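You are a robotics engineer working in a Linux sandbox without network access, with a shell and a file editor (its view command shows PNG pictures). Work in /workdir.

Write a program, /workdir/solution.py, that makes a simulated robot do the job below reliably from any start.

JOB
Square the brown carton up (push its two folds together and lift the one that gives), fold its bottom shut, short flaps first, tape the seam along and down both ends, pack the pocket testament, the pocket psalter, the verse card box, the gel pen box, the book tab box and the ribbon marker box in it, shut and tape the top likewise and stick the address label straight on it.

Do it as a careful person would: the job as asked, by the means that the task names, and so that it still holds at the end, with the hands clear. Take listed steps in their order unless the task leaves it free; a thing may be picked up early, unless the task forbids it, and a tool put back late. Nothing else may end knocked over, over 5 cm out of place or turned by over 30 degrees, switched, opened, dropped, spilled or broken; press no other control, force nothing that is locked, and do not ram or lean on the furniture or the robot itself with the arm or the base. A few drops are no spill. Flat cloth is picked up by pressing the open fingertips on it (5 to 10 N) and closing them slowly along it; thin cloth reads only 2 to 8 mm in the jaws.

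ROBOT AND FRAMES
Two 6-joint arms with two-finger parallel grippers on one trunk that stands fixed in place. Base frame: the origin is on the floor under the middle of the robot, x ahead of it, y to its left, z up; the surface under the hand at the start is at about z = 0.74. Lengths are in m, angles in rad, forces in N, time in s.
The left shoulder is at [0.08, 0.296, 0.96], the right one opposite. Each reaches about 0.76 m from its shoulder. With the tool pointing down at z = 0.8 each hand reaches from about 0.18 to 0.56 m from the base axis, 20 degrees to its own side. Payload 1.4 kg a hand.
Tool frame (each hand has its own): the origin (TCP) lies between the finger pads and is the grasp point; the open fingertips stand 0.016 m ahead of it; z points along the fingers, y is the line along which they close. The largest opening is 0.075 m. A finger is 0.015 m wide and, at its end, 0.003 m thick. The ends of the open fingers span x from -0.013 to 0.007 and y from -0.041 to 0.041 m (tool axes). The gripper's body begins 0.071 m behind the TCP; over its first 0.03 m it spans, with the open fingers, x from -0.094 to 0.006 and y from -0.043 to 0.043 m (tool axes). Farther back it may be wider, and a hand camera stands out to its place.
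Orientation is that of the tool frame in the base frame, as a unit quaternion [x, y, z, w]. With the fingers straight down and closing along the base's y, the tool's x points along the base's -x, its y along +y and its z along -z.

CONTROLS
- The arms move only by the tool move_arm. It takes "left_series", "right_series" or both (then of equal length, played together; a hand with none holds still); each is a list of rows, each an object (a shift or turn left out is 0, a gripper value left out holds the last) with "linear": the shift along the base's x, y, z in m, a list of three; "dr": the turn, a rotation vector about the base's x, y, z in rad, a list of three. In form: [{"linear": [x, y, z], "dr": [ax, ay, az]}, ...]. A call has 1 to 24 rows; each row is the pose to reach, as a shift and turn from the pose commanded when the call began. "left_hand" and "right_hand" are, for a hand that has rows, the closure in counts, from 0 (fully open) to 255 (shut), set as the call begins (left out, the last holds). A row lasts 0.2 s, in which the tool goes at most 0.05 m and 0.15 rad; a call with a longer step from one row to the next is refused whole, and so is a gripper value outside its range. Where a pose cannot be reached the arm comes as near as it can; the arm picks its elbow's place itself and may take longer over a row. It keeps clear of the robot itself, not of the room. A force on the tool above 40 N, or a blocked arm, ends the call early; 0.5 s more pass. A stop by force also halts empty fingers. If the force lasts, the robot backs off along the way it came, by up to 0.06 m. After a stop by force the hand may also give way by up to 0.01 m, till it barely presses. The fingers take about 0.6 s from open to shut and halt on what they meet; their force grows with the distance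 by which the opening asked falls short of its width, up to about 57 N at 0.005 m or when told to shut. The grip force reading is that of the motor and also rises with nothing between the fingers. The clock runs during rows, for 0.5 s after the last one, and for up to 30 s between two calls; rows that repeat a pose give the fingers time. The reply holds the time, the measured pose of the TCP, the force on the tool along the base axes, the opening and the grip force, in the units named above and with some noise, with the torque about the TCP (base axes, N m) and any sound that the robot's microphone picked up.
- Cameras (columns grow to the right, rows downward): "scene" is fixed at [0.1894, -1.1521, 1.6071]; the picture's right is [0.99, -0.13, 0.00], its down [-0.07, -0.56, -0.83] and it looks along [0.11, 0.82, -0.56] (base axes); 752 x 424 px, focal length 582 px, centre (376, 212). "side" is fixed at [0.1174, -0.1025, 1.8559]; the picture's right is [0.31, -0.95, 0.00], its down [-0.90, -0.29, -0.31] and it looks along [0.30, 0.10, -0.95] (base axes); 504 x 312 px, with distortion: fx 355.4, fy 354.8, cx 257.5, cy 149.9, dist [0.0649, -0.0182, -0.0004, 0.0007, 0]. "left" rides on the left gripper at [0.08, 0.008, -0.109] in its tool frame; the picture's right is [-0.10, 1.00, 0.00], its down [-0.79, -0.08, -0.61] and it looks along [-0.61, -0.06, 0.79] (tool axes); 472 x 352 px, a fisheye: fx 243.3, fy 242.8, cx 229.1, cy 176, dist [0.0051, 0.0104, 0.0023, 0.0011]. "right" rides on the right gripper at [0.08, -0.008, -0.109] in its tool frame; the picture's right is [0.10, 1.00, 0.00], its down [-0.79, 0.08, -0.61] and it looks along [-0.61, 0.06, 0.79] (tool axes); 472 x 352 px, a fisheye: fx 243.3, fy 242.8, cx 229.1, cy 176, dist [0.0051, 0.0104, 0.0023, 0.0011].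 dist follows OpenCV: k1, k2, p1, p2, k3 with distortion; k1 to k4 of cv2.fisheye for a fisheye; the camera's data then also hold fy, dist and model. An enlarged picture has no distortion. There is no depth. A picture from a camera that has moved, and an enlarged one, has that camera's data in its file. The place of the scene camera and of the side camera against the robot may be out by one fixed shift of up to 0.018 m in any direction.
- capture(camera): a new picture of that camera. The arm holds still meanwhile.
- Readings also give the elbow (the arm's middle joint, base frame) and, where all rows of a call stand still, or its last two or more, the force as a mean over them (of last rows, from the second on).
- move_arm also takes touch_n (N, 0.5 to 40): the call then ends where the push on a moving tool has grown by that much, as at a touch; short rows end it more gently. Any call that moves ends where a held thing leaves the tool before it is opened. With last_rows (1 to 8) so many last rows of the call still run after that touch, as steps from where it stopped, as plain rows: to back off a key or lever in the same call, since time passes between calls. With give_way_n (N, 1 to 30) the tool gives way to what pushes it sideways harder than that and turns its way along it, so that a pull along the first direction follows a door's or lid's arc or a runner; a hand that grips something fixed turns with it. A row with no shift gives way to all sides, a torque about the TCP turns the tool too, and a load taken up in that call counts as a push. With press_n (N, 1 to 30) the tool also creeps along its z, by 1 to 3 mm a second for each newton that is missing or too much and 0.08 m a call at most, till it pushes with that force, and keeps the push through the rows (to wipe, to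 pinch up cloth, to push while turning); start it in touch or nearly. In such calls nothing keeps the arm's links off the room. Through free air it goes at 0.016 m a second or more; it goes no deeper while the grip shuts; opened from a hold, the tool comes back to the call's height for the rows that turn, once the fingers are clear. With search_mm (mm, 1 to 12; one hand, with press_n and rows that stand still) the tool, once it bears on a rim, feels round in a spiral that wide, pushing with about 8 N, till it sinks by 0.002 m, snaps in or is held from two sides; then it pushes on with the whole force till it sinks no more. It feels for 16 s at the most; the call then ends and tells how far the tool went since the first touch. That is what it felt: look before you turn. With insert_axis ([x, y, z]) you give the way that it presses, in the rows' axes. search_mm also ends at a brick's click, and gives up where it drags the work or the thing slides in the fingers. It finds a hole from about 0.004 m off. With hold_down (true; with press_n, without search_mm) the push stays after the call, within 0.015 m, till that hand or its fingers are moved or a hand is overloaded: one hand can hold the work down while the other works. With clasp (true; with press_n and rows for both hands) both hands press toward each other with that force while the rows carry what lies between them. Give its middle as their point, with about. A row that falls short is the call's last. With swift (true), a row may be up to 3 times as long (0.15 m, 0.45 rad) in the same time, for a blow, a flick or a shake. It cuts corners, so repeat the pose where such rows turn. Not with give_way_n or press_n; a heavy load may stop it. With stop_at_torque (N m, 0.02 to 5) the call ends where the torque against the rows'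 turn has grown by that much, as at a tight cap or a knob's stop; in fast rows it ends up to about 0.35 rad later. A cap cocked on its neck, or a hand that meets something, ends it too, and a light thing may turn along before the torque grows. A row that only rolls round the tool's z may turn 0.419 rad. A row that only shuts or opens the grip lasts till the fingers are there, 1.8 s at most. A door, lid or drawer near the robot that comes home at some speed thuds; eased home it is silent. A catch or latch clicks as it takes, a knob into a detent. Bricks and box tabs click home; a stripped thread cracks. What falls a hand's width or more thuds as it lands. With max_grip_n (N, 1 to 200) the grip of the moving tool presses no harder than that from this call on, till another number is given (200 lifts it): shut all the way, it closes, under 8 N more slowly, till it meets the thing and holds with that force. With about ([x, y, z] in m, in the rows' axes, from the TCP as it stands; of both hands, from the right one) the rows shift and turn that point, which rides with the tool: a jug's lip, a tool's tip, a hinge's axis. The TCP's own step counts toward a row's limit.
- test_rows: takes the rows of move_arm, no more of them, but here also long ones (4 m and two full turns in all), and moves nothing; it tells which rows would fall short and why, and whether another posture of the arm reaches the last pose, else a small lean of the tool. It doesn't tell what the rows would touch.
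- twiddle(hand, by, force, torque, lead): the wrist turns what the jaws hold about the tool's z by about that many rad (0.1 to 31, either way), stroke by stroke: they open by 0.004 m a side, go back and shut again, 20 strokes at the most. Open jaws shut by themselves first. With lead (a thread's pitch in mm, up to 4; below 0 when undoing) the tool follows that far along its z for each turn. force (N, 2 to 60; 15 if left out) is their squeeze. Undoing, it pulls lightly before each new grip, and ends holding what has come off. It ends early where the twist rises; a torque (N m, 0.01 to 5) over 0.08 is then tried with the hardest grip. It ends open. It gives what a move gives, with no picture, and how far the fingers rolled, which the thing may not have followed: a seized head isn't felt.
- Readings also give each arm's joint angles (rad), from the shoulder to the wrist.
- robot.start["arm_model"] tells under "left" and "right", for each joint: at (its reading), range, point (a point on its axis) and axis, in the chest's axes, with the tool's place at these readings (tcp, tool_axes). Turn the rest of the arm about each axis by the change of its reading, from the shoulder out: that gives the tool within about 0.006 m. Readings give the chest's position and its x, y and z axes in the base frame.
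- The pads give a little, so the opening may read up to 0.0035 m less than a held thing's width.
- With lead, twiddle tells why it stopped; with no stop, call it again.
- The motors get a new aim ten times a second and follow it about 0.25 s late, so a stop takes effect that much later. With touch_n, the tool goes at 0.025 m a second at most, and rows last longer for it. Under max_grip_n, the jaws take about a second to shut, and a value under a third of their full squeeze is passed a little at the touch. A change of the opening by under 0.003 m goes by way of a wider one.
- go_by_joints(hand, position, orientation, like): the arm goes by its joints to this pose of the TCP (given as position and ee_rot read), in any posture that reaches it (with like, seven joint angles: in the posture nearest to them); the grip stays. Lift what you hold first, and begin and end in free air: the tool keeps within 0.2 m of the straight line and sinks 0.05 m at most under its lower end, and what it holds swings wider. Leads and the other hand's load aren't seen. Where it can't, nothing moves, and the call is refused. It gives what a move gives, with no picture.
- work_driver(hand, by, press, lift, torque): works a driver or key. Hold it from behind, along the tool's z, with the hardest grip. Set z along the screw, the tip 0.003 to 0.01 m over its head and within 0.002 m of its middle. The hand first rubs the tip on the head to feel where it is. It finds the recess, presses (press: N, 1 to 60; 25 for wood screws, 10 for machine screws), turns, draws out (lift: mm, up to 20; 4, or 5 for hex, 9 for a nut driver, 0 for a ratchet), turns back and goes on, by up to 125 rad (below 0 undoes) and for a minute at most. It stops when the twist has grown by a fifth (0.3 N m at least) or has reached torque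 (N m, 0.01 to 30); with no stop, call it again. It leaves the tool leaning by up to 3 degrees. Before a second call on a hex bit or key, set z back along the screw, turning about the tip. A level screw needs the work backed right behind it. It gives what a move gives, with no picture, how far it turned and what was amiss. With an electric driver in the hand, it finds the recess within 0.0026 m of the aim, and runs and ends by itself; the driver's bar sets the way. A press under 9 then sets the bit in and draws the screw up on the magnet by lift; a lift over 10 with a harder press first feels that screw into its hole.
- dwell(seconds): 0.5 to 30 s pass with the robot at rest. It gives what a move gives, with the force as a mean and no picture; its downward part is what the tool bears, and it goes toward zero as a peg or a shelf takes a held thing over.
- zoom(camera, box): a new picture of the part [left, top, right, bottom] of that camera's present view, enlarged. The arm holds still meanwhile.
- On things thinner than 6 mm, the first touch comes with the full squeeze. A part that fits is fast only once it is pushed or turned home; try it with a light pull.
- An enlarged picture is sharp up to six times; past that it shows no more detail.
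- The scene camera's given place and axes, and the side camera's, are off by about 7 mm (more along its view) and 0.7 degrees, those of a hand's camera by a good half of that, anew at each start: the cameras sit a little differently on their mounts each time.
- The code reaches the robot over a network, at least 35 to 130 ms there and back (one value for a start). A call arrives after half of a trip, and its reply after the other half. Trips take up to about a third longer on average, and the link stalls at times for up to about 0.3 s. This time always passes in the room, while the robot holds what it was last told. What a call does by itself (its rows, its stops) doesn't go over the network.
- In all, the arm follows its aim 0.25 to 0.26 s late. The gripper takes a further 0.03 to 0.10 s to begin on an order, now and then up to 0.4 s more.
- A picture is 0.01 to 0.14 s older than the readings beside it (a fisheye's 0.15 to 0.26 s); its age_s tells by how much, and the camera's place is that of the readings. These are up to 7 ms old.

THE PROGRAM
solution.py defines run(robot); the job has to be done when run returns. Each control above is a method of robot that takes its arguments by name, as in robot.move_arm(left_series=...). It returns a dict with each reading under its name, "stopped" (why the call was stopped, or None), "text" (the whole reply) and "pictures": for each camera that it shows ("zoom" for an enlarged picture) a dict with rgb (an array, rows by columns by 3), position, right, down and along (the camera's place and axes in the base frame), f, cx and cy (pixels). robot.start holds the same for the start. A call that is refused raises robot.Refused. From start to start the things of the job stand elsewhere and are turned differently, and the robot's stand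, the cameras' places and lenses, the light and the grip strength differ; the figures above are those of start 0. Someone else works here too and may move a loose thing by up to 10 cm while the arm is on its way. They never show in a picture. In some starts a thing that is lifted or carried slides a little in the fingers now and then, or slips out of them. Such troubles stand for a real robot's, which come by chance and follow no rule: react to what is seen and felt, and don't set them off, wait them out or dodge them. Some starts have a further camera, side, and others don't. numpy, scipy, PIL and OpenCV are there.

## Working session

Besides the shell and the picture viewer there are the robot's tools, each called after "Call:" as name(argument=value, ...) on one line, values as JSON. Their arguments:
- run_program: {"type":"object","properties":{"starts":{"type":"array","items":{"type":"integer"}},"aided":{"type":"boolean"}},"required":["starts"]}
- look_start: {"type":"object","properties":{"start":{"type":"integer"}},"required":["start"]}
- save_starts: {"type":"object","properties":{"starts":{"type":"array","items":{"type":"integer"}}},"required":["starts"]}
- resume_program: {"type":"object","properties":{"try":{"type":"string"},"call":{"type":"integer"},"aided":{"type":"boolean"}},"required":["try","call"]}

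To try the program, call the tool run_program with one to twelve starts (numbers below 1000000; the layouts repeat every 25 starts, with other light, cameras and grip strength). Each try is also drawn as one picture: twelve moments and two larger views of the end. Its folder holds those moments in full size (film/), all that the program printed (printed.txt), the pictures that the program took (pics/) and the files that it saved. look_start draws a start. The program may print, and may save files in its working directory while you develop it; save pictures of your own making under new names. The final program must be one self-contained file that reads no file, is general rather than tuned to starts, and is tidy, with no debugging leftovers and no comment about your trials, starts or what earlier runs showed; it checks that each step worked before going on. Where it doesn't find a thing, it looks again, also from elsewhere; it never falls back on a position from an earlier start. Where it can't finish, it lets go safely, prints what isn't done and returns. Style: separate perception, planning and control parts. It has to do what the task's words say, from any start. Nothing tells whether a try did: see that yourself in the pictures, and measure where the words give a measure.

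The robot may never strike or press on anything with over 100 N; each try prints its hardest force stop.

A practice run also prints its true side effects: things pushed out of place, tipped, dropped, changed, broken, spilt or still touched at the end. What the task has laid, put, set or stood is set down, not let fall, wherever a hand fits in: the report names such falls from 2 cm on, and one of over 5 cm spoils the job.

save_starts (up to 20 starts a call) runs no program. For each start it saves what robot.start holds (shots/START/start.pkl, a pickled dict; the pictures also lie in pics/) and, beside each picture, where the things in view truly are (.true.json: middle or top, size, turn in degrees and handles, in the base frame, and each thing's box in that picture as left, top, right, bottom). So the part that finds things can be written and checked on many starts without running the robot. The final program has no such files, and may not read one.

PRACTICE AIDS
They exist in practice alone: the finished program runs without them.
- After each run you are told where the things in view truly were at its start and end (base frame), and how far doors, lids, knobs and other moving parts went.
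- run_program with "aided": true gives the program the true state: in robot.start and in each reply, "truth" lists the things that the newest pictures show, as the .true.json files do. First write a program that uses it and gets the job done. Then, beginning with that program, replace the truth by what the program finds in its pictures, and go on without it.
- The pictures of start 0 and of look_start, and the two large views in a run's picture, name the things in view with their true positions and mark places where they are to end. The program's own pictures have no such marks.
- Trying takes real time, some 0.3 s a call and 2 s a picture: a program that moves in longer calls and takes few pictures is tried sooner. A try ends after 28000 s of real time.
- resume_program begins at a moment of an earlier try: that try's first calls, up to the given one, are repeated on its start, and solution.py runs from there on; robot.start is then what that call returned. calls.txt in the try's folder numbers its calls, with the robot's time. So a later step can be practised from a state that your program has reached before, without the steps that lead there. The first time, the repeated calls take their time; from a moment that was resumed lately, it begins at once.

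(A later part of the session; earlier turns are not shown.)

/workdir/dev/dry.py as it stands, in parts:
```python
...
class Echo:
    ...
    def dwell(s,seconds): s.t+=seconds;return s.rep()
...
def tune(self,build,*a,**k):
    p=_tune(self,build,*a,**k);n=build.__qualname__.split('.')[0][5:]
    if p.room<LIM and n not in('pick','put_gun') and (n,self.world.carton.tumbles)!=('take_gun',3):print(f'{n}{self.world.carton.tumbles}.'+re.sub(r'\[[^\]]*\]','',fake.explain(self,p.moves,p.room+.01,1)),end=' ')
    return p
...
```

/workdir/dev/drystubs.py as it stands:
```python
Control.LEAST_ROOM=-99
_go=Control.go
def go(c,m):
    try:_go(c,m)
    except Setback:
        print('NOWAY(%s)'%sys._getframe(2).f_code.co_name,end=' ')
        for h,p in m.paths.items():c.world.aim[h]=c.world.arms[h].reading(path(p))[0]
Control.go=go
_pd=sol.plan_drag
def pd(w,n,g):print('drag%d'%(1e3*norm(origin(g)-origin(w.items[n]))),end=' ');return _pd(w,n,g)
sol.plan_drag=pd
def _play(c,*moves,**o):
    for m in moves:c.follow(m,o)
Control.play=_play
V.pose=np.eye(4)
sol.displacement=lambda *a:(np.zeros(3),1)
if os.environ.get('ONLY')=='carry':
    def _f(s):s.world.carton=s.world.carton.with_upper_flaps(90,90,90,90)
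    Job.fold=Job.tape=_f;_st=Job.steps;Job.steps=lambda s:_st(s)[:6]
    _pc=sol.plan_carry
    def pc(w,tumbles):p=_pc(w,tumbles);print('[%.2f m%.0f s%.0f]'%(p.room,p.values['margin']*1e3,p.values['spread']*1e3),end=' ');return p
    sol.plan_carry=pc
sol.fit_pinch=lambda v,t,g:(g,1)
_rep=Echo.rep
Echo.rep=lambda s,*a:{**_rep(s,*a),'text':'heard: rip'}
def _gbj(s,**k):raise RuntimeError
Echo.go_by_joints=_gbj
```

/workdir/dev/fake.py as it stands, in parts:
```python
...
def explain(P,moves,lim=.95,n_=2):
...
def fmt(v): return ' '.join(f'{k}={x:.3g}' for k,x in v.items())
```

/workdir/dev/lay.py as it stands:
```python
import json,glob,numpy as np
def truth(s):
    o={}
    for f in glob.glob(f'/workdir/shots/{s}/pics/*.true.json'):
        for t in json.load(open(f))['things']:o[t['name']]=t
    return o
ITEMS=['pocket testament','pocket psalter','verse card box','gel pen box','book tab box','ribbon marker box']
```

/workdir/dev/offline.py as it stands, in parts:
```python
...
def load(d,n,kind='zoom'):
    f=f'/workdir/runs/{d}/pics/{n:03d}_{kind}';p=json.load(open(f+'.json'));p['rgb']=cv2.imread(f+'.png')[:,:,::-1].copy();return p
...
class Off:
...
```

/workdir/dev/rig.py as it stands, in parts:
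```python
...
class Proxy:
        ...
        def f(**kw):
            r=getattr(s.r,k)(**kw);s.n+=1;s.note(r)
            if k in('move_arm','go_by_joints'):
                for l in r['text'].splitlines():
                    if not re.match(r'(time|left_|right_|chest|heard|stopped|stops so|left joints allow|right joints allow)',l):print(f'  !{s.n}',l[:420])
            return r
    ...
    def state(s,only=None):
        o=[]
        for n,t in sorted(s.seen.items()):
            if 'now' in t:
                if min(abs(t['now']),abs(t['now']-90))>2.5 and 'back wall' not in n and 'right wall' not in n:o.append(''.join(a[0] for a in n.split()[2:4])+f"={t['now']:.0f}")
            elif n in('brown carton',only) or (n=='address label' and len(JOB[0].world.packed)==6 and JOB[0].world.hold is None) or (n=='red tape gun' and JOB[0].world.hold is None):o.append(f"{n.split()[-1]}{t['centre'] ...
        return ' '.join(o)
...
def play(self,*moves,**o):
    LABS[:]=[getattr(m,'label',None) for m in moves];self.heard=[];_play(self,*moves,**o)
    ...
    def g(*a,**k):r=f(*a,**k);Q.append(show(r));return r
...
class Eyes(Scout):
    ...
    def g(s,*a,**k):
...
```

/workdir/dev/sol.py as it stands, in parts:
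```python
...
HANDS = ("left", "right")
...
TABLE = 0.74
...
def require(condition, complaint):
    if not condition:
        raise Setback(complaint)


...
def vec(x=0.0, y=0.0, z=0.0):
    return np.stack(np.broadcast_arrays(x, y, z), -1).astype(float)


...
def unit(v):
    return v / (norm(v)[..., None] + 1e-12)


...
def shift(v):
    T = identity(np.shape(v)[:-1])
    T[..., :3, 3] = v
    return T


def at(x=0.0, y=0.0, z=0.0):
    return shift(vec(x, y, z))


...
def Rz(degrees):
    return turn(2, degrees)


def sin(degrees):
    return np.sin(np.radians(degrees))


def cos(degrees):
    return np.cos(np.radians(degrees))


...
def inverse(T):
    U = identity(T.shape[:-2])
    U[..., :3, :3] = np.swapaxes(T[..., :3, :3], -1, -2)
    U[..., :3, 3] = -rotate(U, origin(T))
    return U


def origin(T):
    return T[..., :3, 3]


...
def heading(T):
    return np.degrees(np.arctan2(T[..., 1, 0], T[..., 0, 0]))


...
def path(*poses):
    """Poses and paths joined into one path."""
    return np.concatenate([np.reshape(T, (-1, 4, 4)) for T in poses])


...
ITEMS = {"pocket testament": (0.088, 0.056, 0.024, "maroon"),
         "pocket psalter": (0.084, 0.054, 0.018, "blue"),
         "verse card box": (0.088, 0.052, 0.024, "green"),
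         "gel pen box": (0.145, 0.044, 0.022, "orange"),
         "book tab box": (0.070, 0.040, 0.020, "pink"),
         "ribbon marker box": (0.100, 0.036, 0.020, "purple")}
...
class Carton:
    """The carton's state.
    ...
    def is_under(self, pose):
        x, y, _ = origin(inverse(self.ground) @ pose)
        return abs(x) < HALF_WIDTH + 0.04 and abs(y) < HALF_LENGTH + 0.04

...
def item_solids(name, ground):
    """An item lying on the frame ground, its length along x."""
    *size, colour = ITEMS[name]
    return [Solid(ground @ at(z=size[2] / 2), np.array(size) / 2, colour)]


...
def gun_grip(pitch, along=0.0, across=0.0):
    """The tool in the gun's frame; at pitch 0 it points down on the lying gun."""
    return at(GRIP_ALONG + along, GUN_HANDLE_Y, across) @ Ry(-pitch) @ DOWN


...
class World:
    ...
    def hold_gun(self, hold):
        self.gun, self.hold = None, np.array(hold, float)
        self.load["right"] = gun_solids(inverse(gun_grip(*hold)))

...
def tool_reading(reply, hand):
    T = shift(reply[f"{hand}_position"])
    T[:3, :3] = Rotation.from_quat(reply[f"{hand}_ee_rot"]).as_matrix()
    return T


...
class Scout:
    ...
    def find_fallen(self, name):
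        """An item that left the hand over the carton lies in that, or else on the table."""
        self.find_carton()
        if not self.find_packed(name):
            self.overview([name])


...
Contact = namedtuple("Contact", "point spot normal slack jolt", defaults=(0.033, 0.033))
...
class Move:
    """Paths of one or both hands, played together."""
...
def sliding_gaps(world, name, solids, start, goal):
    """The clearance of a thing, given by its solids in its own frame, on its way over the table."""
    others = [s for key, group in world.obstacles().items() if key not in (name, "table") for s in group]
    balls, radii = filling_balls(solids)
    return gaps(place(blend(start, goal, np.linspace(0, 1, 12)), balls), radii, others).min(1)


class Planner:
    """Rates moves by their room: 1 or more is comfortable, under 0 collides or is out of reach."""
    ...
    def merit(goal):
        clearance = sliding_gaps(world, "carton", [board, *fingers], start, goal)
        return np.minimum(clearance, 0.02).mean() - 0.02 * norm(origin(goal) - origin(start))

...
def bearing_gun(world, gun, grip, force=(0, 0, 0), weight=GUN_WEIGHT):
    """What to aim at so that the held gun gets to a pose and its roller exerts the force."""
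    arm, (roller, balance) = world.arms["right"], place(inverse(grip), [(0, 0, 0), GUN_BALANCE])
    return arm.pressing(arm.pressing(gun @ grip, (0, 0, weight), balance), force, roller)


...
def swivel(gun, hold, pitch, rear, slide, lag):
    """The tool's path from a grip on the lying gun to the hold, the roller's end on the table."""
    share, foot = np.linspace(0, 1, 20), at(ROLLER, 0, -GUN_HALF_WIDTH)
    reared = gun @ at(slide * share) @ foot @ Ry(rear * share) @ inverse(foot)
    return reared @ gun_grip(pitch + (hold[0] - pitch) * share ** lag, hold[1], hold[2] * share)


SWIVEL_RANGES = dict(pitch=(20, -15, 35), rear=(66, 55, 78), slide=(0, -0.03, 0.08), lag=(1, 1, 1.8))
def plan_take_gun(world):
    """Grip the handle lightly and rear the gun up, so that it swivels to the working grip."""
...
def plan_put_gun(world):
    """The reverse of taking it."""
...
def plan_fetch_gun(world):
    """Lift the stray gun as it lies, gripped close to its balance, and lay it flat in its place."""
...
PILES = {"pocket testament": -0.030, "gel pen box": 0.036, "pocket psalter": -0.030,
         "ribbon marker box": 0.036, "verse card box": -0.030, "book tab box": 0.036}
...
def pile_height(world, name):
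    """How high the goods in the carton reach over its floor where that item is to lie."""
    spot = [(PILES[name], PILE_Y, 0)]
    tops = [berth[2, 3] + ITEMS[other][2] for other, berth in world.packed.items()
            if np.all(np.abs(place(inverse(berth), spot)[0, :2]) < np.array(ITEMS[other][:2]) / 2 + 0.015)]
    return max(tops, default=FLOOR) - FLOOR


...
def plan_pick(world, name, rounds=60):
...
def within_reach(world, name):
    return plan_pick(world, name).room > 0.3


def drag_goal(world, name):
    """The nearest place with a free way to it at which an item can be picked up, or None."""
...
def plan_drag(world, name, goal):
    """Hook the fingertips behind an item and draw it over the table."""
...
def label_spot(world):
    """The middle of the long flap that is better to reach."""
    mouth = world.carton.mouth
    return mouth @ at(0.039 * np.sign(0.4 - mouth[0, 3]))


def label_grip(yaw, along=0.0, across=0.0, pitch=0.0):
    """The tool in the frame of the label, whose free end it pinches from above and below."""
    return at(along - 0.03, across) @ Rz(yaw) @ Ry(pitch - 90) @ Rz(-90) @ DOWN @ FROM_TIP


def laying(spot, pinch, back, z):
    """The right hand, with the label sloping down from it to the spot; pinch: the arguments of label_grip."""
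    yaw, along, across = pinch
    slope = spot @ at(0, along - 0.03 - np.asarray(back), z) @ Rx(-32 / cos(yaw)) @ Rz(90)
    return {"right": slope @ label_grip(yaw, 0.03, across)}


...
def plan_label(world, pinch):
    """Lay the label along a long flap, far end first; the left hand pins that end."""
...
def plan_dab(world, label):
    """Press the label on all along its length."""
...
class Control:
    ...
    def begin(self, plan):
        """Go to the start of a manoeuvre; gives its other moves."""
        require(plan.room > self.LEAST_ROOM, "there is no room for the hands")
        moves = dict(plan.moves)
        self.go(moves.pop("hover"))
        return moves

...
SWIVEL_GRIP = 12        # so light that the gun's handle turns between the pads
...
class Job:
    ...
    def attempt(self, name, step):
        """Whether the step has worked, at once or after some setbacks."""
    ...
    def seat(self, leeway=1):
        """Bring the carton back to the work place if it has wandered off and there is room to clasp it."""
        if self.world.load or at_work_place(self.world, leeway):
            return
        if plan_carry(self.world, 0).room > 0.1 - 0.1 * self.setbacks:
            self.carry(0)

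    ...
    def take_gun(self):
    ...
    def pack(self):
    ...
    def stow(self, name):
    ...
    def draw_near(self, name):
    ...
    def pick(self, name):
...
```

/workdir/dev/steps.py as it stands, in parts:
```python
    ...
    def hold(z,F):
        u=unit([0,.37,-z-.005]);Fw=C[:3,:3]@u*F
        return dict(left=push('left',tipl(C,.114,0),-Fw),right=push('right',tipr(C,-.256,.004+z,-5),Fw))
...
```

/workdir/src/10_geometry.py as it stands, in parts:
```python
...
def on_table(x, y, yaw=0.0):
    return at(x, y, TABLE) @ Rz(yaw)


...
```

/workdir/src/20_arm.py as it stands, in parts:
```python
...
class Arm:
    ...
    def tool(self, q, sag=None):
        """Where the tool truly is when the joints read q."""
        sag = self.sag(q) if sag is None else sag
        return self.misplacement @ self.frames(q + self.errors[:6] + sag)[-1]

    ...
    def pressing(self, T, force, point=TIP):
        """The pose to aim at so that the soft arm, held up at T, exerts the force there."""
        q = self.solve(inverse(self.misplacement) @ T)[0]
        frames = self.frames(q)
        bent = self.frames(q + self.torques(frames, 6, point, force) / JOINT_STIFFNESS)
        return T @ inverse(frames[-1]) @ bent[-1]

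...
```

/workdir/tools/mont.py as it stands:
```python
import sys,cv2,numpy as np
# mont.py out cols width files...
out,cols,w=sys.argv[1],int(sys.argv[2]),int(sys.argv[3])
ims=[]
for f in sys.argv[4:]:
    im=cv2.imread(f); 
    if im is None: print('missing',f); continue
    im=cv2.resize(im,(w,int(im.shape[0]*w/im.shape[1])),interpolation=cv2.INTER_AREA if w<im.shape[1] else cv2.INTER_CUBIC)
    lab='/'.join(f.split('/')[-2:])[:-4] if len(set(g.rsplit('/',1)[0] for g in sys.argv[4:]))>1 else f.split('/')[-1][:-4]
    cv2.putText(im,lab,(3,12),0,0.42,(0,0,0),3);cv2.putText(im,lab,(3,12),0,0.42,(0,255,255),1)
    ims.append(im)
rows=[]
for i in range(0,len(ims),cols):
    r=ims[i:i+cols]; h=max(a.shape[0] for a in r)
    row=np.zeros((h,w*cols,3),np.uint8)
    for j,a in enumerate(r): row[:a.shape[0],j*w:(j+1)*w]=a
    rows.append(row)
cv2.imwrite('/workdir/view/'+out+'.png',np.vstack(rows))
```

View /workdir/view/a.png

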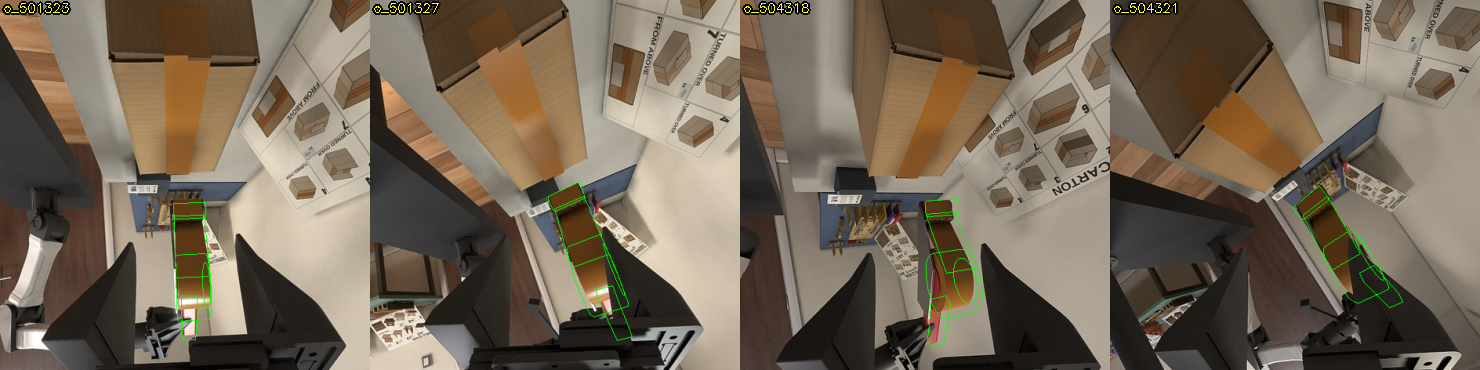

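```bash
cd /workdir && tools/ed <<'E'
cut('56','def drag_goal(','def plan_drag(','''def drag_goals(world, name):
    """Places with a free way to them at which an item can be picked up: the nearest in each direction."""
    ground = world.items[name]
    inward = vec(0.46, 0.28, TABLE) - origin(ground)
    directions = [angle for angle in range(0, 360, 20) if vec(cos(angle), sin(angle)) @ inward > 0]
    for length in np.arange(0.03, 0.26, 0.025):
        for direction in list(directions):
            way = length * vec(cos(direction), sin(direction))
            goal = shift(way) @ ground
            if plan_pick(replace(world, items={**world.items, name: goal}), name, 0).room > 0.9:
                directions.remove(direction)
                clearance = sliding_gaps(world, name, item_solids(name, np.eye(4)), ground, goal)
                if clearance.min() >= min(0.008, clearance[0] - 0.001):
                    yield shift(way + 0.006 * unit(way)) @ ground


def best_drag(world, name):
    """A plan that brings an item within reach, with its goal; or None."""
    goals = list(islice(drag_goals(world, name), 3))
    drags = ((plan_drag(world, name, goal, roll), goal) for goal in goals for roll in (0, 90, -90))
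    return first_good(drags, lambda drag: drag[0].room, 0.5)


def next_item(world, mishaps):
    """An item that can be picked up or drawn near: one that has given least trouble, for the lower pile."""
    names = sorted((name for name in PILES if name in world.items),
                   key=lambda name: (mishaps[name] // 2, round(pile_height(world, name) / 0.022)))
    return next((name for name in names
                 if within_reach(world, name) or next(drag_goals(world, name), None) is not None), names[0])


''')
sub('56','def plan_drag(world, name, goal):','def plan_drag(world, name, goal, roll):')
sub('56','tune(build, 400, pitch=(30, 15, 66), yaw=(0, -60, 60), roll=(0, -110, 110))','tune(build, pitch=(30, 15, 66), yaw=(0, -60, 60), roll=(roll, roll - 80, roll + 80))')
sub('00','from functools import partial\n','from functools import partial\nfrom itertools import islice\n')
sub('00','from collections import namedtuple','from collections import Counter, namedtuple')
sub('50','''def bearing(world''','''def first_good(options, merit, enough):
    """The first option whose merit is enough, else the best one; None if there are none."""
    tried = []
    for option in options:
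        if merit(option) >= enough:
            return option
        tried.append(option)
    return max(tried, key=merit, default=None)


def bearing(world''')
cut('70','    def pack(self):','    def stow(','''    def pack(self):
        world = self.world
        if self.item in world.items:
            self.mishaps[self.item] += 1
            if world.carton.is_under(world.items[self.item]):
                self.scout.find_fallen(self.item)
            elif self.mishaps[self.item] % 2 == 0:
                self.item = None        # it may be easier to get at once others are out of the way
        if self.item is None:
            self.seat()
            self.item = next_item(world, self.mishaps)
        if self.item in world.items:
            self.draw_near(self.item)
            self.pick(self.item)
        if self.item not in world.packed:
            self.stow(self.item)
        self.item = None

''')
sub('70','''            goal = drag_goal(world, name)
            require(goal is not None, f"there is no way to bring the {name} within reach")
            control.play(*control.begin(plan_drag(world, name, goal)).values())
''','''            drag = best_drag(world, name)
            require(drag, f"there is no way to bring the {name} within reach")
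            plan, goal = drag
            control.play(*control.begin(plan).values())
''')
sub('70','''        self.item_grip = None           # the left''','''        self.mishaps = Counter()        # item -> the setbacks in packing it
        self.item_grip = None           # the left''')
cut('56','def label_spot(','def label_grip(','''def label_spots(world):
    """The middles of the long flaps, first the one that is better to reach."""
    return sorted((world.carton.mouth @ at(x) for x in (-0.039, 0.039)), key=lambda spot: abs(spot[0, 3] - 0.39))


''')
sub('56','laying(label_spot(world),','laying(label_spots(world)[0],')
cut('56','def plan_label(','def plan_dab(','''def plan_label(world, pinch):
    """Lay the label along a long flap, far end first; the left hand pins that end."""
    work = dict(touch=("carton",), ignore=("packed",))

    def tuned(middle):
        def build(y, lean, forward):
            spot = middle @ at(y=y)
            lay, press = partial(laying, spot, pinch), partial(on_label, world, spot, lean, forward)
            return {"hover": Move({**lay(-0.015, 0.09), **press(0.13, 0.06, 0)}, opening={"left": 0.036}),
                    "lay": Move(lay([-0.015, -0.005, 0], [0.045, 0.025, 0.005]), 0.007, 1, **work),
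                    "pin": Move(press(0.036, [0.03, 0.003], [0, 9]), 0.01, 1, **work),
                    "open": Move(lay(0, 0.016), rest=3, opening={"right": 0.025}, **work),
                    "out": Move(lay([0.045, 0.055, 0.075], [0.025, 0.045, 0.07]), 0.008, **work),
                    "free": Move(press(0.036, [0.015, 0.06], 0), 0.015, **work)}

        return Planner(world).tune(build, y=(0, -0.035, 0.01), lean=(45, 30, 60), forward=(0, -10, 30))

    return first_good(map(tuned, label_spots(world)), lambda plan: plan.room, 0.2)


''')
E
grep -n "drag_goal\|next_item\|label_spot\|plan_drag" dev/dry.py dev/rig.py | cut -c1-250
cat > dev/fuzz_pack.py <<'E'
import sys;sys.path.insert(0,'/workdir/dev')
from fake import *
import pickle,glob,time
F=sorted(glob.glob('/workdir/runs/099_start*/snap07.pkl')+glob.glob('/workdir/runs/100_start*/snap07.pkl')+glob.glob('/workdir/runs/094_start*/snap07.pkl'))
part=int(sys.argv[1]);t0=time.time()
for k in range(part,9999,2):
    if time.time()-t0>float(sys.argv[2]):break
    r=np.random.default_rng(k);f=F[k%len(F)];w=pickle.load(open(f,'rb'))[3]['world']
    edge=getattr(w,'table_edge',None) or .15
    # the item that is nearest or farthest gets moved
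    name=sorted(w.items,key=lambda n:w.items[n][0,3])[r.choice([0,0,1,-1])];g=w.items[name]
    for _ in range(99):
        a=r.uniform(0,360);h=shift(r.uniform(.05,.1)*vec(cos(a),sin(a)))@g@Rz(r.normal(0,10))
        if h[0,3]>max(edge+.03,.18) and sliding_gaps(w,name,item_solids(name,np.eye(4)),h,h).min()>.005:break
    w.items[name]=h
    if within_reach(w,name):print(k,'ok');continue
    o=f'{k} {f[-14:-11]} {name[:8]} {origin(h)[:2].round(3)} {heading(h)%180:.0f}:'
    for alone in(0,1):
        if alone:w.items={name:h}
        if alone and within_reach(w,name):o+=' alone ok';break
        d=best_drag(w,name)
        if d is None:o+=' NONE';continue
        p,goal=d;o+=f" {p.room:.2f} {(1e3*(origin(goal)-origin(h))[:2]).round()} {fmt(p.values)} "+(explain(Planner(w),p.moves,.5,1) if p.room<.5 else '')
        if p.room>.3:break
    print(o,flush=True)
E
tools/build; export OMP_NUM_THREADS=1 OPENBLAS_NUM_THREADS=1; for p in 0 1; do (timeout 500 python3 dev/fuzz_pack.py $p 420 > /tmp/fz$p.txt 2>&1 &) ; done; sleep 15; cat /tmp/fz?.txt
cat > solution.py <<'E'
import sys; sys.path.insert(0,'/workdir/dev')
import cv2,pickle
def run(robot):
    r=robot.dwell(seconds=.5)
    out={k:v for k,v in r.items() if k!='pictures'};T={}
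    for cam in('scene','side','right','left'):
        c=robot.capture(camera=cam);T.update({t['name']:t for t in c.get('truth',[])})
    pickle.dump((out,T),open('state.pkl','wb'))
    print(T.get('red tape gun'),r['right_position'],r['right_ee_rot'],r['right_gripper_width'],r['right_finger_force'])
E
```

```text
0 ok
2 ok
4 ok
6 413 pocket t [0.215 0.33 ] 70: 0.56 [61.  0.] pitch=52.3 yaw=-7.62 roll=-104 
8 ok
10 ok
12 ok
14 434 pocket t [0.29  0.224] 154: 1.27 [ 34. -12.] pitch=24.2 yaw=-2.59 roll=52.5 
16 ok
18 ok
20 ok
22 455 ribbon m [0.691 0.347] 49: 1.91 [-57.  21.] pitch=46.5 yaw=15.4 roll=15.1 
24 460 pocket p [0.23  0.356] 161: 0.63 [111.   0.] pitch=52.8 yaw=-21.8 roll=43.8 
26 ok
28 470 pocket t [0.306 0.133] 14: 1.71 [34. 12.] pitch=30 yaw=37 roll=0 
1 ok
3 407 ribbon m [0.73  0.309] 35: 0.86 [-85. -71.] pitch=53.9 yaw=-16.5 roll=-54.7 
```

Call:
resume_program(try="101_start501", call=284, aided=true)

```text
start 501: the program ran to its end; ended at 647 s after 5 calls; force stops 0; side effects: kit gun is still touched; picture: runs/102_start501/film.png
truly, at the start (base frame, m): pocket testament middle [0.297, 0.305, 0.752], turned -87.0 degrees; brown carton inside top [0.367, 0.129, 0.818], turned -100.0 degrees; pocket psalter middle [0.307, 0.424, 0.749], turned 6.0 degrees; verse card box middle [0.419, 0.305, 0.752], turned -92.0 degrees; gel pen box middle [0.519, 0.345, 0.751], turned 179.0 degrees; book tab box middle [0.392, 0.42, 0.75], turned 166.0 degrees; ribbon marker box middle [0.605, 0.354, 0.75], turned 163.0 degrees; address label middle [0.335, -0.375, 0.815], turned -90.0 degrees; brown carton back bottom flap middle [0.297, -0.011, 0.751], turned to 0.0 degrees (shut 90.0, open 0.0); brown carton front bottom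 flap middle [0.324, 0.136, 0.742], turned to 0.0 degrees (shut 90.0, open 0.0); brown carton back wall middle [0.385, -0.027, 0.751], turned to 178.0 degrees (shut 90.0, open 0.0); brown carton left bottom flap middle [0.334, 0.17, 0.748], turned to 0.0 degrees (shut 90.0, open 0.0); brown carton right wall middle [0.379, -0.062, 0.744], turned to 2.0 degrees (shut 90.0, open 0.0); brown carton left wall middle [0.417, 0.155, 0.748], turned to 2.0 degrees (shut 90.0, open 0.0); brown carton back top flap middle [0.472, -0.042, 0.751], turned to 0.0 degrees (shut 90.0, open 0.0); brown carton front top flap middle [0.498, 0.105, 0.742], turned to 0.0 degrees (shut 90.0, open 0.0)
truly, at the end (base frame, m): brown carton middle [0.315, 0.021, 0.866], turned -84.0 degrees; pocket testament middle [0.297, 0.305, 0.752], turned -87.0 degrees; brown carton inside top [0.392, 0.029, 0.911], turned -84.0 degrees; pocket psalter middle [0.307, 0.424, 0.749], turned 6.0 degrees; verse card box middle [0.437, 0.329, 0.752], turned -85.0 degrees; gel pen box middle [0.519, 0.345, 0.751], turned 179.0 degrees; book tab box middle [0.392, 0.42, 0.75], turned 166.0 degrees; ribbon marker box middle [0.605, 0.354, 0.75], turned 163.0 degrees; address label middle [0.335, -0.375, 0.815], turned -90.0 degrees; red tape gun middle [0.617, -0.222, 0.943], turned 5.0 degrees; brown carton left bottom flap middle [0.383, 0.1, 0.912], turned to 92.5 degrees (shut 90.0, open 0.0); brown carton front bottom flap middle [0.353, 0.025, 0.917], turned to 90.3 degrees (shut 90.0, open 0.0); brown carton left wall middle [0.38, 0.138, 0.866], turned to 88.1 degrees (shut 90.0, open 0.0); brown carton back bottom flap middle [0.431, 0.029, 0.917], turned to 90.1 degrees (shut 90.0, open 0.0);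 brown carton right wall middle [0.404, -0.085, 0.866], turned to 88.1 degrees (shut 90.0, open 0.0); brown carton right bottom flap middle [0.401, -0.046, 0.913], turned to 90.0 degrees (shut 90.0, open 0.0)
truly, parts that move: brown carton back bottom flap turns from 90 (shut) to 0 (open) degrees: 0 at the start, 0 to 90.4 on the way, 90.1 at the end; brown carton front bottom flap turns from 90 (shut) to 0 (open) degrees: 0 at the start, 0 to 90.5 on the way, 90.3 at the end; brown carton back wall turns from 90 (shut) to 0 (open) degrees: 178 at the start, 45 to 178 on the way, 91.9 at the end; brown carton left bottom flap turns from 90 (shut) to 0 (open) degrees: 0 at the start, 0 to 155.9 on the way, 92.5 at the end; brown carton right wall turns from 90 (shut) to 0 (open) degrees: 2 at the start, 2 to 135 on the way, 88.1 at the end; brown carton left wall turns from 90 (shut) to 0 (open) degrees: 2 at the start, 2 to 135 on the way, 88.1 at the end; brown carton back top flap turns from 90 (shut) to 0 (open) degrees: 0 at the start, 0 to 4.3 on the way, 1 at the end; brown carton front top flap turns from 90 (shut) to 0 (open) degrees: 0 at the start, -2.9 to 1.2 on the way, 0.9 at the end
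{'name': 'red tape gun', 'centre': [0.617, -0.222, 0.943], 'size': [0.307, 0.125, 0.058], 'yaw': 5.0, 'tilt': 75, 'foot_top_z': [0.787, 1.099], 'handles': [[0.594, -0.241, 1.033]]} [0.582, -0.2439, 1.0362] [-0.017, 0.639, 0.039, 0.768] 0.0219 55.2
```

```bash
cd /workdir; cat /tmp/fz?.txt | wc -l; grep -c " ok$" /tmp/fz?.txt; cat /tmp/fz?.txt | grep -E "NONE|: (-|0\.[012])" | cut -c1-250 | head -30
```

```text
235
/tmp/fz0.txt:54
/tmp/fz1.txt:65
30 473 pocket t [0.28  0.017] 6: NONE 0.99 [ 68. 118.] pitch=30 yaw=0 roll=0 
32 400 verse ca [0.68  0.226] 63: NONE 0.95 [-68. 118.] pitch=49.5 yaw=-11.4 roll=0.724 
36 408 pocket p [0.188 0.349] 20: -1.36 [175.  64.] pitch=35.5 yaw=-1.28 roll=-165 hover:l.free[0]=-1.36(finger/stand) -1.27 [175. -64.] pitch=44.7 yaw=3.54 roll=125 hover:l.free[0]=-1.27(finger/stand)
42 426 pocket t [0.202 0.344] 13: NONE -0.59 [151.  55.] pitch=52.7 yaw=-44 roll=62.2 hover:l.free[0]=-0.59(finger/stand)
48 439 pocket p [0.181 0.303] 133: -0.52 [ 37. 208.] pitch=57.1 yaw=-34.9 roll=-80 hover:l.free[0]=-0.52(finger/stand) -0.52 [111.   0.] pitch=53.1 yaw=-20.6 roll=-103 hover:l.free[0]=-0.52(finger/stand)
62 473 pocket t [0.26  0.019] 11: NONE 0.97 [123. 103.] pitch=22.4 yaw=28.4 roll=-49.9 
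72 418 ribbon m [0.807 0.253] 53: -0.84 [-181.  152.] pitch=64 yaw=47 roll=-90.5 hover:l.joint[0]=-0.27[ -5  96 -77   7 -14 -96] -0.84 [-175.   64.] pitch=64 yaw=17.6 roll=90.5 hover:l.joint[0]=-0.27[ -6  96 -77   7  12  98]
74 426 pocket t [0.205 0.298] 1: NONE -0.59 [151. -55.] pitch=53 yaw=34.6 roll=-58.3 hover:l.free[0]=-0.59(finger/stand)
84 449 pocket t [0.212 0.14 ] 97: 0.21 [57. 21.] pitch=45.7 yaw=19.3 roll=-50.9 hover:l.free[0]=0.21(finger/stand) 0.21 [47. 39.] pitch=45.5 yaw=19.8 roll=-52.3 hover:l.free[0]=0.21(finger/stand)
88 460 pocket t [0.283 0.103] 15: NONE 1.15 [85. 71.] pitch=25.3 yaw=60 roll=-19.2 
94 473 pocket t [0.282 0.024] 17: NONE 0.96 [55. 96.] pitch=25.6 yaw=11 roll=-25.5 
116 449 pocket p [0.196 0.398] 99: -0.24 [57. 21.] pitch=58.4 yaw=-13.9 roll=-79.9 hover:l.free[0]=-0.24(finger/stand) -0.24 [ 57. -21.] pitch=59 yaw=-12.5 roll=-85.4 hover:l.free[0]=-0.24(finger/stand)
128 400 pocket p [0.205 0.279] 20: NONE -0.45 [136.   0.] pitch=48.8 yaw=1.85 roll=-113 hover:l.free[0]=-0.45(finger/stand)
136 418 ribbon m [0.796 0.274] 85: NONE -0.34 [-222.   81.] pitch=63.7 yaw=17.7 roll=-89.7 hover:l.joint[0]=0.21[ -3  90 -65   1 -14 -96]
152 460 pocket t [0.314 0.128] 14: NONE 1.84 [47. 39.] pitch=30 yaw=60 roll=0.154 
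154 462 pocket t [0.291 0.206] 171: NONE 1.00 [57. 21.] pitch=21 yaw=60 roll=-18.7 
158 473 pocket t [0.276 0.03 ] 6: NONE 1.04 [104.  87.] pitch=21.9 yaw=37.6 roll=-37.3 
160 400 book tab [0.187 0.323] 50: -0.26 [118. 204.] pitch=47 yaw=-50.1 roll=-109 hover:l.free[0]=-0.26(finger/stand) 0.01 [111.   0.] pitch=52.7 yaw=14.3 roll=104 hover:l.free[0]=0.01(finger/stand)
164 408 pocket t [0.183 0.203] 123: NONE -0.87 [104. -38.] pitch=47.6 yaw=60 roll=114 hover:l.free[0]=-0.87(finger/stand)
178 442 pocket t [0.307 0.321] 179: NONE 1.01 [36.  0.] pitch=45.1 yaw=-0.983 roll=-67.2 
196 408 pocket p [0.184 0.328] 36: -1.16 [151.  55.] pitch=43.6 yaw=-11.4 roll=123 hover:l.free[0]=-1.16(finger/stand) -0.51 [151. -55.] pitch=38.4 yaw=60 roll=114 hover:l.free[0]=-0.51(finger/stand)
202 426 pocket t [0.203 0.341] 179: NONE -0.60 [136.   0.] pitch=44.3 yaw=-5.67 roll=127 hover:l.free[0]=-0.60(finger/stand)
210 442 pocket p [0.284 0.371] 178: NONE 1.36 [61.  0.] pitch=15 yaw=-34.3 roll=44.6 
212 449 pocket p [0.2   0.415] 92: -0.09 [57. 21.] pitch=58.1 yaw=-7.64 roll=-82.2 hover:l.free[0]=-0.09(finger/stand) -0.10 [ 57. -21.] pitch=57.6 yaw=-5.72 roll=-79.6 hover:l.free[0]=-0.10(finger/stand)
222 473 pocket t [0.237 0.025] 179: NONE 0.56 [104.  87.] pitch=31.5 yaw=20.8 roll=-72.4 
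224 400 verse ca [0.68  0.233] 68: NONE 1.18 [-68. 118.] pitch=55.2 yaw=-19.2 roll=53 
226 404 book tab [0.646 0.2  ] 170: -0.22 [11. 60.] pitch=49.9 yaw=47.3 roll=-80 hover:l.free[0]=-0.22(finger/fixed) -0.17 [-30.  53.] pitch=62.1 yaw=36 roll=-80 hover:l.free[0]=-0.17(finger/fixed)
7 416 ribbon m [0.829 0.2  ] 35: NONE -1.74 [-175.   64.] pitch=66 yaw=31.1 roll=90.2 hover:l.joint[0]=-1.11[-10  97 -76   5  11 102]
55 457 ribbon m [0.766 0.176] 56: NONE 0.59 [-142.  120.] pitch=62.8 yaw=-5.74 roll=69.5 
59 468 ribbon m [0.77  0.201] 70: NONE 0.75 [-162.  136.] pitch=61.6 yaw=25.7 roll=-76.7 
```

```bash
cd /workdir && tools/py - <<'E'
from offline import *
o=Off('101_start501');w=o.w;r,T=pickle.load(open('/workdir/runs/102_start501/state.pkl','rb'))
w.carton=Carton(on_table(.386,.029,7),1,90,(90,)*4);w.opening['right']=.022
for h in HANDS:w.aim[h]=tool_reading(r,h)
t=w.tool('right');print(origin(t),'tool pitch',np.degrees(np.arctan2(t[0,2],-t[2,2])), r['right_joint angles'])
for hold in((168,0,-.015),(172,0,-.015),(176,0,-.015)):
    w.hold_gun(hold)
    for k in range(2):
        pl=plan_put_gun(w);h=path(pl.moves['hover'].paths['right'])[-1];print(hold[0],round(pl.room,2),fmt(pl.values),explain(Planner(replace(w,load={})),pl.moves,2),origin(h),np.degrees(np.arctan2(h[0,2],-h[2,2])).round())
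E
sed -n '/^def subdivide/,/^def [a-z]*(.*never/p' src/10_geometry.py | head -22; grep -n "JOINT_LOW\|JOINT_HIGH" src/20_arm.py | head -3
```

```text
[ 0.578 -0.242  1.031] tool pitch 99.11755162119618 [0.119, 0.309, 0.0, 2.276, -1.197, 1.613, 0.017]
168 1.0 pitch=20 rear=74.6 slide=0.0298 lag=1 swivel:r.free[18]=1.00(cam/stand) [ 0.552 -0.241  1.067] 100.0
168 1.14 pitch=18.1 rear=69.3 slide=0.065 lag=1.01 land:r.joint[0]=1.47[  7  24  47 -80   3   1] swivel:r.joint[0]=1.19[  7  24  46 -81   3   1] [ 0.562 -0.24   1.062] 105.0
172 2.0 pitch=-2.95 rear=77.9 slide=0.0344 lag=1.31 swivel:r.free[19]=2.00(body/feeder) [ 0.571 -0.24   1.07 ] 100.0
172 1.73 pitch=-5.05 rear=75.5 slide=0 lag=1 swivel:r.joint[0]=1.73[  8  15  55 -78   3   1] swivel:r.free[19]=1.94(body/feeder) [ 0.525 -0.243  1.068] 103.0
176 1.25 pitch=15.7 rear=78 slide=-0.00981 lag=1 land:r.joint[0]=1.54[  8  16  55 -79   3   1] swivel:r.joint[0]=1.25[  8  16  55 -81   3   1] [ 0.526 -0.243  1.069] 104.0
176 1.86 pitch=10.7 rear=78 slide=0.08 lag=1 swivel:r.free[19]=1.86(cam/stand) [ 0.615 -0.237  1.071] 104.0
def subdivide(paths, step, spin):
    """Paths of equal length, cut alike into steps of at most step (m) and spin (rad)."""
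    steps = [difference(P[:-1], P[1:]) for P in paths.values()]
    need = np.max([np.maximum(norm(m) / step, norm(s) / spin) for m, s in steps], axis=0)
    counts = np.maximum(np.ceil(need), 1).astype(int)
    leg = np.repeat(np.arange(len(counts)), counts)
    share = np.concatenate([np.arange(1, n + 1) / n for n in counts])
    return {name: path(P[0], blend(P[leg], P[leg + 1], share)) for name, P in paths.items()}
10:JOINT_LOW = np.array([-2.583, -1.536, -1.536, -1.536, -1.536, -2.059])
11:JOINT_HIGH = np.array([2.583, 2.059, 1.483, 1.536, 1.536, 2.059])
118:        room = np.minimum(q - JOINT_LOW, JOINT_HIGH - q).min(-1)
```

```bash
cd /workdir && cat >> dev/offline.py <<'E'
def snap(o,step,n,T,**k):
    w=o.w;w.items={m:on_table(*T[m]['centre'][:2],T[m]['yaw']+90) for m in ITEMS if m in T}
    st=dict(world=w,setbacks=0,bare=set(),item=None,item_grip=None,pinch=None,way_back=None,S=np.eye(4),scene_data=load(o.d,0,'scene'));st.update(k)
    pickle.dump((n,T,o.cams,st),open(f'/workdir/runs/{o.d}/snap{step:02d}.pkl','wb'))
E
tools/py - <<'E'
from offline import *
o=Off('101_start501');w=o.w;r,T=pickle.load(open('/workdir/runs/102_start501/state.pkl','rb'))
w.carton=Carton(on_table(.386,.029,7),1,90,(90,)*4);w.opening['right']=.022;w.hold_gun((171,0,-.015))
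for h in HANDS:w.aim[h]=tool_reading(r,h)
snap(o,5,284,T)
E
cat > solution.py <<'E'
import sys; sys.path.insert(0,'/workdir/dev')
import rig,sol
sol.SWIVEL_RANGES.update(rear=(77,76,78),slide=(.034,.03,.04))
def run(robot): rig.run(robot,src='101_start501',step=5,upto=5,tries=1,trace={'put_gun.swivel':5},film=1)
E
```

```text
(no output)
```

Call:
resume_program(try="101_start501", call=284, aided=true)

```text
start 501: the program ran to its end; ended at 701 s after 33 calls; force stops 0; side effects: none; picture: runs/103_start501/film.png
truly, at the start (base frame, m): pocket testament middle [0.297, 0.305, 0.752], turned -87.0 degrees; brown carton inside top [0.367, 0.129, 0.818], turned -100.0 degrees; pocket psalter middle [0.307, 0.424, 0.749], turned 6.0 degrees; verse card box middle [0.419, 0.305, 0.752], turned -92.0 degrees; gel pen box middle [0.519, 0.345, 0.751], turned 179.0 degrees; book tab box middle [0.392, 0.42, 0.75], turned 166.0 degrees; ribbon marker box middle [0.605, 0.354, 0.75], turned 163.0 degrees; address label middle [0.335, -0.375, 0.815], turned -90.0 degrees; brown carton back bottom flap middle [0.297, -0.011, 0.751], turned to 0.0 degrees (shut 90.0, open 0.0); brown carton front bottom flap middle [0.324, 0.136, 0.742], turned to 0.0 degrees (shut 90.0, open 0.0); brown carton back wall middle [0.385, -0.027, 0.751], turned to 178.0 degrees (shut 90.0, open 0.0); brown carton left bottom flap middle [0.334, 0.17, 0.748], turned to 0.0 degrees (shut 90.0, open 0.0); brown carton right wall middle [0.379, -0.062, 0.744], turned to 2.0 degrees (shut 90.0, open 0.0); brown carton left wall middle [0.417, 0.155, 0.748], turned to 2.0 degrees (shut 90.0, open 0.0); brown carton back top flap middle [0.472, -0.042, 0.751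], turned to 0.0 degrees (shut 90.0, open 0.0); brown carton front top flap middle [0.498, 0.105, 0.742], turned to 0.0 degrees (shut 90.0, open 0.0)
truly, at the end (base frame, m): brown carton middle [0.315, 0.042, 0.866], turned -73.0 degrees; pocket testament middle [0.297, 0.305, 0.752], turned -87.0 degrees; brown carton inside top [0.389, 0.064, 0.911], turned -73.0 degrees; pocket psalter middle [0.307, 0.424, 0.749], turned 6.0 degrees; verse card box middle [0.437, 0.329, 0.752], turned -85.0 degrees; gel pen box middle [0.519, 0.345, 0.751], turned 179.0 degrees; book tab box middle [0.392, 0.42, 0.75], turned 166.0 degrees; ribbon marker box middle [0.605, 0.354, 0.75], turned 163.0 degrees; address label middle [0.335, -0.375, 0.815], turned -90.0 degrees; brown carton left bottom flap middle [0.368, 0.132, 0.912], turned to 92.4 degrees (shut 90.0, open 0.0); brown carton front bottom flap middle [0.352, 0.053, 0.917], turned to 90.3 degrees (shut 90.0, open 0.0); brown carton right bottom flap middle [0.412, -0.009, 0.913], turned to 90.0 degrees (shut 90.0, open 0.0); brown carton left wall middle [0.358, 0.169, 0.866], turned to 88.1 degrees (shut 90.0, open 0.0); brown carton back bottom flap middle [0.427, 0.07, 0.917], turned to 90.1 degrees (shut 90.0, open 0.0); brown carton right wall middle [0.422, -0.046, 0.866], turned to 88.1 degrees (shut 90.0, open 0.0); brown carton back wall middle [0.464, 0.081, 0.866], turned to 91.9 degrees (shut 90.0, open 0.0)
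truly, parts that move: brown carton back bottom flap turns from 90 (shut) to 0 (open) degrees: 0 at the start, 0 to 90.1 on the way, 90.1 at the end; brown carton front bottom flap turns from 90 (shut) to 0 (open) degrees: 0 at the start, 0 to 90.3 on the way, 90.3 at the end; brown carton back wall turns from 90 (shut) to 0 (open) degrees: 178 at the start, 91.9 to 178 on the way, 91.9 at the end; brown carton left bottom flap turns from 90 (shut) to 0 (open) degrees: 0 at the start, 0 to 92.5 on the way, 92.4 at the end; brown carton right wall turns from 90 (shut) to 0 (open) degrees: 2 at the start, 2 to 88.1 on the way, 88.1 at the end; brown carton left wall turns from 90 (shut) to 0 (open) degrees: 2 at the start, 2 to 88.1 on the way, 88.1 at the end; brown carton back top flap turns from 90 (shut) to 0 (open) degrees: 0 at the start, 0 to 0 on the way, 0 at the end; brown carton front top flap turns from 90 (shut) to 0 (open) degrees: 0 at the start, 0 to 0 on the way, 0 at the end
```

```bash
cd /workdir; sed 's/carton\[.*//' runs/103_start501/log.txt | cut -c1-200; python3 tools/mont.py a 5 300 runs/103_start501/v*.png
```

```text
== step 5 call 284 645s cpu 0 put the tape gun back
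 plan show_gun 2.99 0.0s y=-0.04 z=0.095 tilt=40 
  *293 find_hold 174 9 -18 true [3. 0. 1.] tilt 87/87 yaw 92/92.0 q 0.70@1 0.86@2 0.43 0s
 plan put_gun 1.45 0.0s pitch=20 rear=77 slide=0.034 lag=1 
  #296 put_gun.land r:e[0 2 1] F[ 3  1 -5] ROLL[ 214 -327 -158] t-1 d[ 0  0 -3]T76  | 
  #297 None r:e[-1  2  1] F[ 4  0 -8] w=0.0222 ROLL[ 214 -326 -158] t-1 d[-2  1 -3]T77  | 
     . r:e[-2  2  4] F[ 5  0 -8]  ROLL[ 157 -322 -161] t-1 d[-2  0 -2]T83  
     . r:e[-1  1 20] F[ 5  0 -4]  ROLL[  88 -320 -166] t-0 d[-1  0  0]T90  
     . r:e[ 5  1 43] F[5 1 0]  ROLL[  34 -316 -167] t-0 d[4 0 2]T92  
     . r:e[18  3 69] F[3 0 7]  ROLL[  -3 -311 -171] t0 d[18 -1  6]T90  
     . r:e[40  8 94] F[ 0  0 14]  ROLL[ -24 -305 -179] t1 d[26 -2 13]T89  
     . r:e[54  3 89] F[ 3  4 11]  ROLL[ -75 -329 -211] t-4 d[ 53 -27  23]T90  
  #310 put_gun.swivel r:e[ 38   3 108] F[ 4  2 -1] ROLL[-180 -304 -240] t2 d[146  50  -3]T90  | 
put the tape gun back: stopped in row 2 (right hand): the held thing left the tool; the commanded pose is now the measured one
  #312 None r:e[1 0 1] F[0 0 0] w=0.0749  | 
FAIL gave up
```

View /workdir/view/a.png

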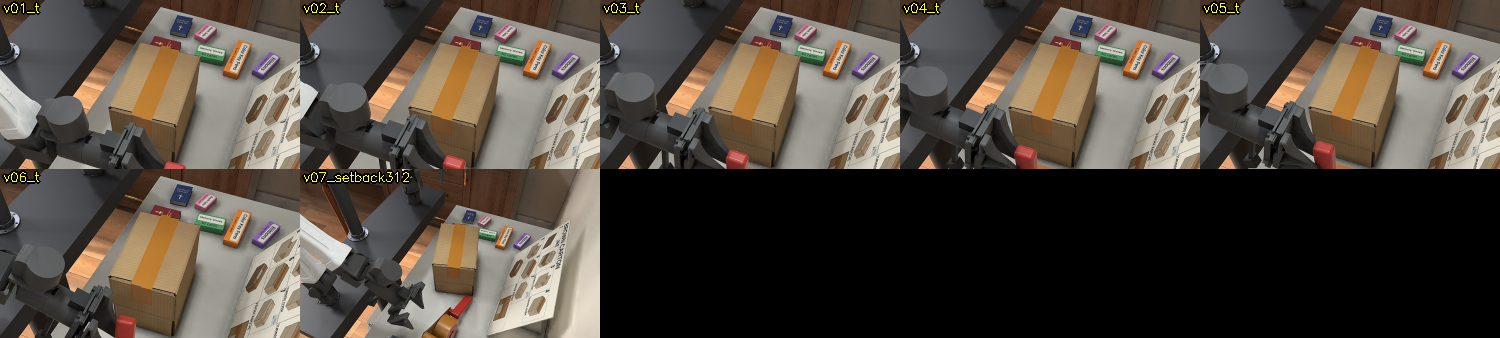

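```bash
cd /workdir && tools/ed <<'E'
cut('54','SWIVEL_RANGES = ','def plan_take_gun(','')
sub('54','return Planner(world).tune(build, **SWIVEL_RANGES)','return Planner(world).tune(build, pitch=(20, -15, 35), rear=(66, 55, 78), slide=(0, -0.03, 0.08), lag=(1, 1, 1.8))')
cut('54','def plan_put_gun(','def plan_fetch_gun(','''def plan_put_gun(world):
    """The reverse of taking it. The hand first sinks without turning, lest it turn the gun upright."""
    arm, grip = world.arms["right"], gun_grip(*world.hold)
    work, sink = dict(touch=("table",)), 12

    def build(rear, **values):
        way = swivel(world.gun_home, world.hold - (sink, 0, 0), rear=rear, **values)[::-1]
        steeper = swivel(world.gun_home, world.hold, rear=rear + sink, **values)[-1]
        landed = at(z=steeper[2, 3] - way[0, 2, 3]) @ way[0]
        pressed = arm.pressing(way, vec(z=-np.linspace(3, -1.5, len(way))))
        lowered = Contact(vec(), origin(way[3]), vec(z=-1), slack=0.022)
        return {"hover": Move({"right": bearing_gun(world, at(z=0.045) @ landed @ inverse(grip), grip)}),
                "land": Move({"right": landed}, 0.008, 2, **work),
                "sink": Move({"right": pressed[:4]}, 0.012, 1, feel={"right": lowered}, **work),
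                "swivel": Move({"right": pressed[4:]}, 0.015, 2, **work),
                "free": Move({"right": at(z=0.06) @ way[-1]}, 0.03, opening={"right": 0.05}, **work)}

    return Planner(replace(world, load={})).tune(build, pitch=(20, -15, 35), rear=(54, 46, 59),
                                                 slide=(0.02, -0.02, 0.11), lag=(1, 1, 1.6))


''')
sub('70','''        control.grip("right", SWIVEL_GRIP)
        control.play(moves["swivel"])''','''        control.grip("right", SWIVEL_GRIP)
        control.play(moves["sink"])
        control.play(moves["swivel"])''')
E
grep -n -A12 "def pressing" src/20_arm.py
```

```text
131:    def pressing(self, T, force, point=TIP):
132-        """The pose to aim at so that the soft arm, held up at T, exerts the force there."""
133-        q = self.solve(inverse(self.misplacement) @ T)[0]
134-        frames = self.frames(q)
135-        bent = self.frames(q + self.torques(frames, 6, point, force) / JOINT_STIFFNESS)
136-        return T @ inverse(frames[-1]) @ bent[-1]
137-
138-    def balls(self, q, opening, true=True):
139-        """The centres of the covering balls, truly or as the robot's own checks see them."""
140-        frames = np.stack(self.frames(q + self.errors[:6] if true else q), -3)
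141-        frames = (self.misplacement @ frames if true else frames)[..., BALL_LINK, :, :]
142-        centres = (BALL_CENTRE + vec(y=BALL_FINGER * opening / 2)) * (1, SIDE[self.hand], 1)
143-        return origin(frames) + rotate(frames, centres)
```

```bash
cd /workdir && tools/build && cat > solution.py <<'E'
import sys; sys.path.insert(0,'/workdir/dev')
import rig,sol
from sol import *
def run(robot):
    j=rig.run(robot,src='101_start501',step=5,upto=5,tries=1,trace={'put_gun.swivel':12,'put_gun.sink':5})
    # again, with the hand 12 mm too high
    j.take_gun();j.world.gun_home=at(z=.012)@j.world.gun_home
    j.attempt('again',j.put_gun)
E
```

```text
(no output)
```

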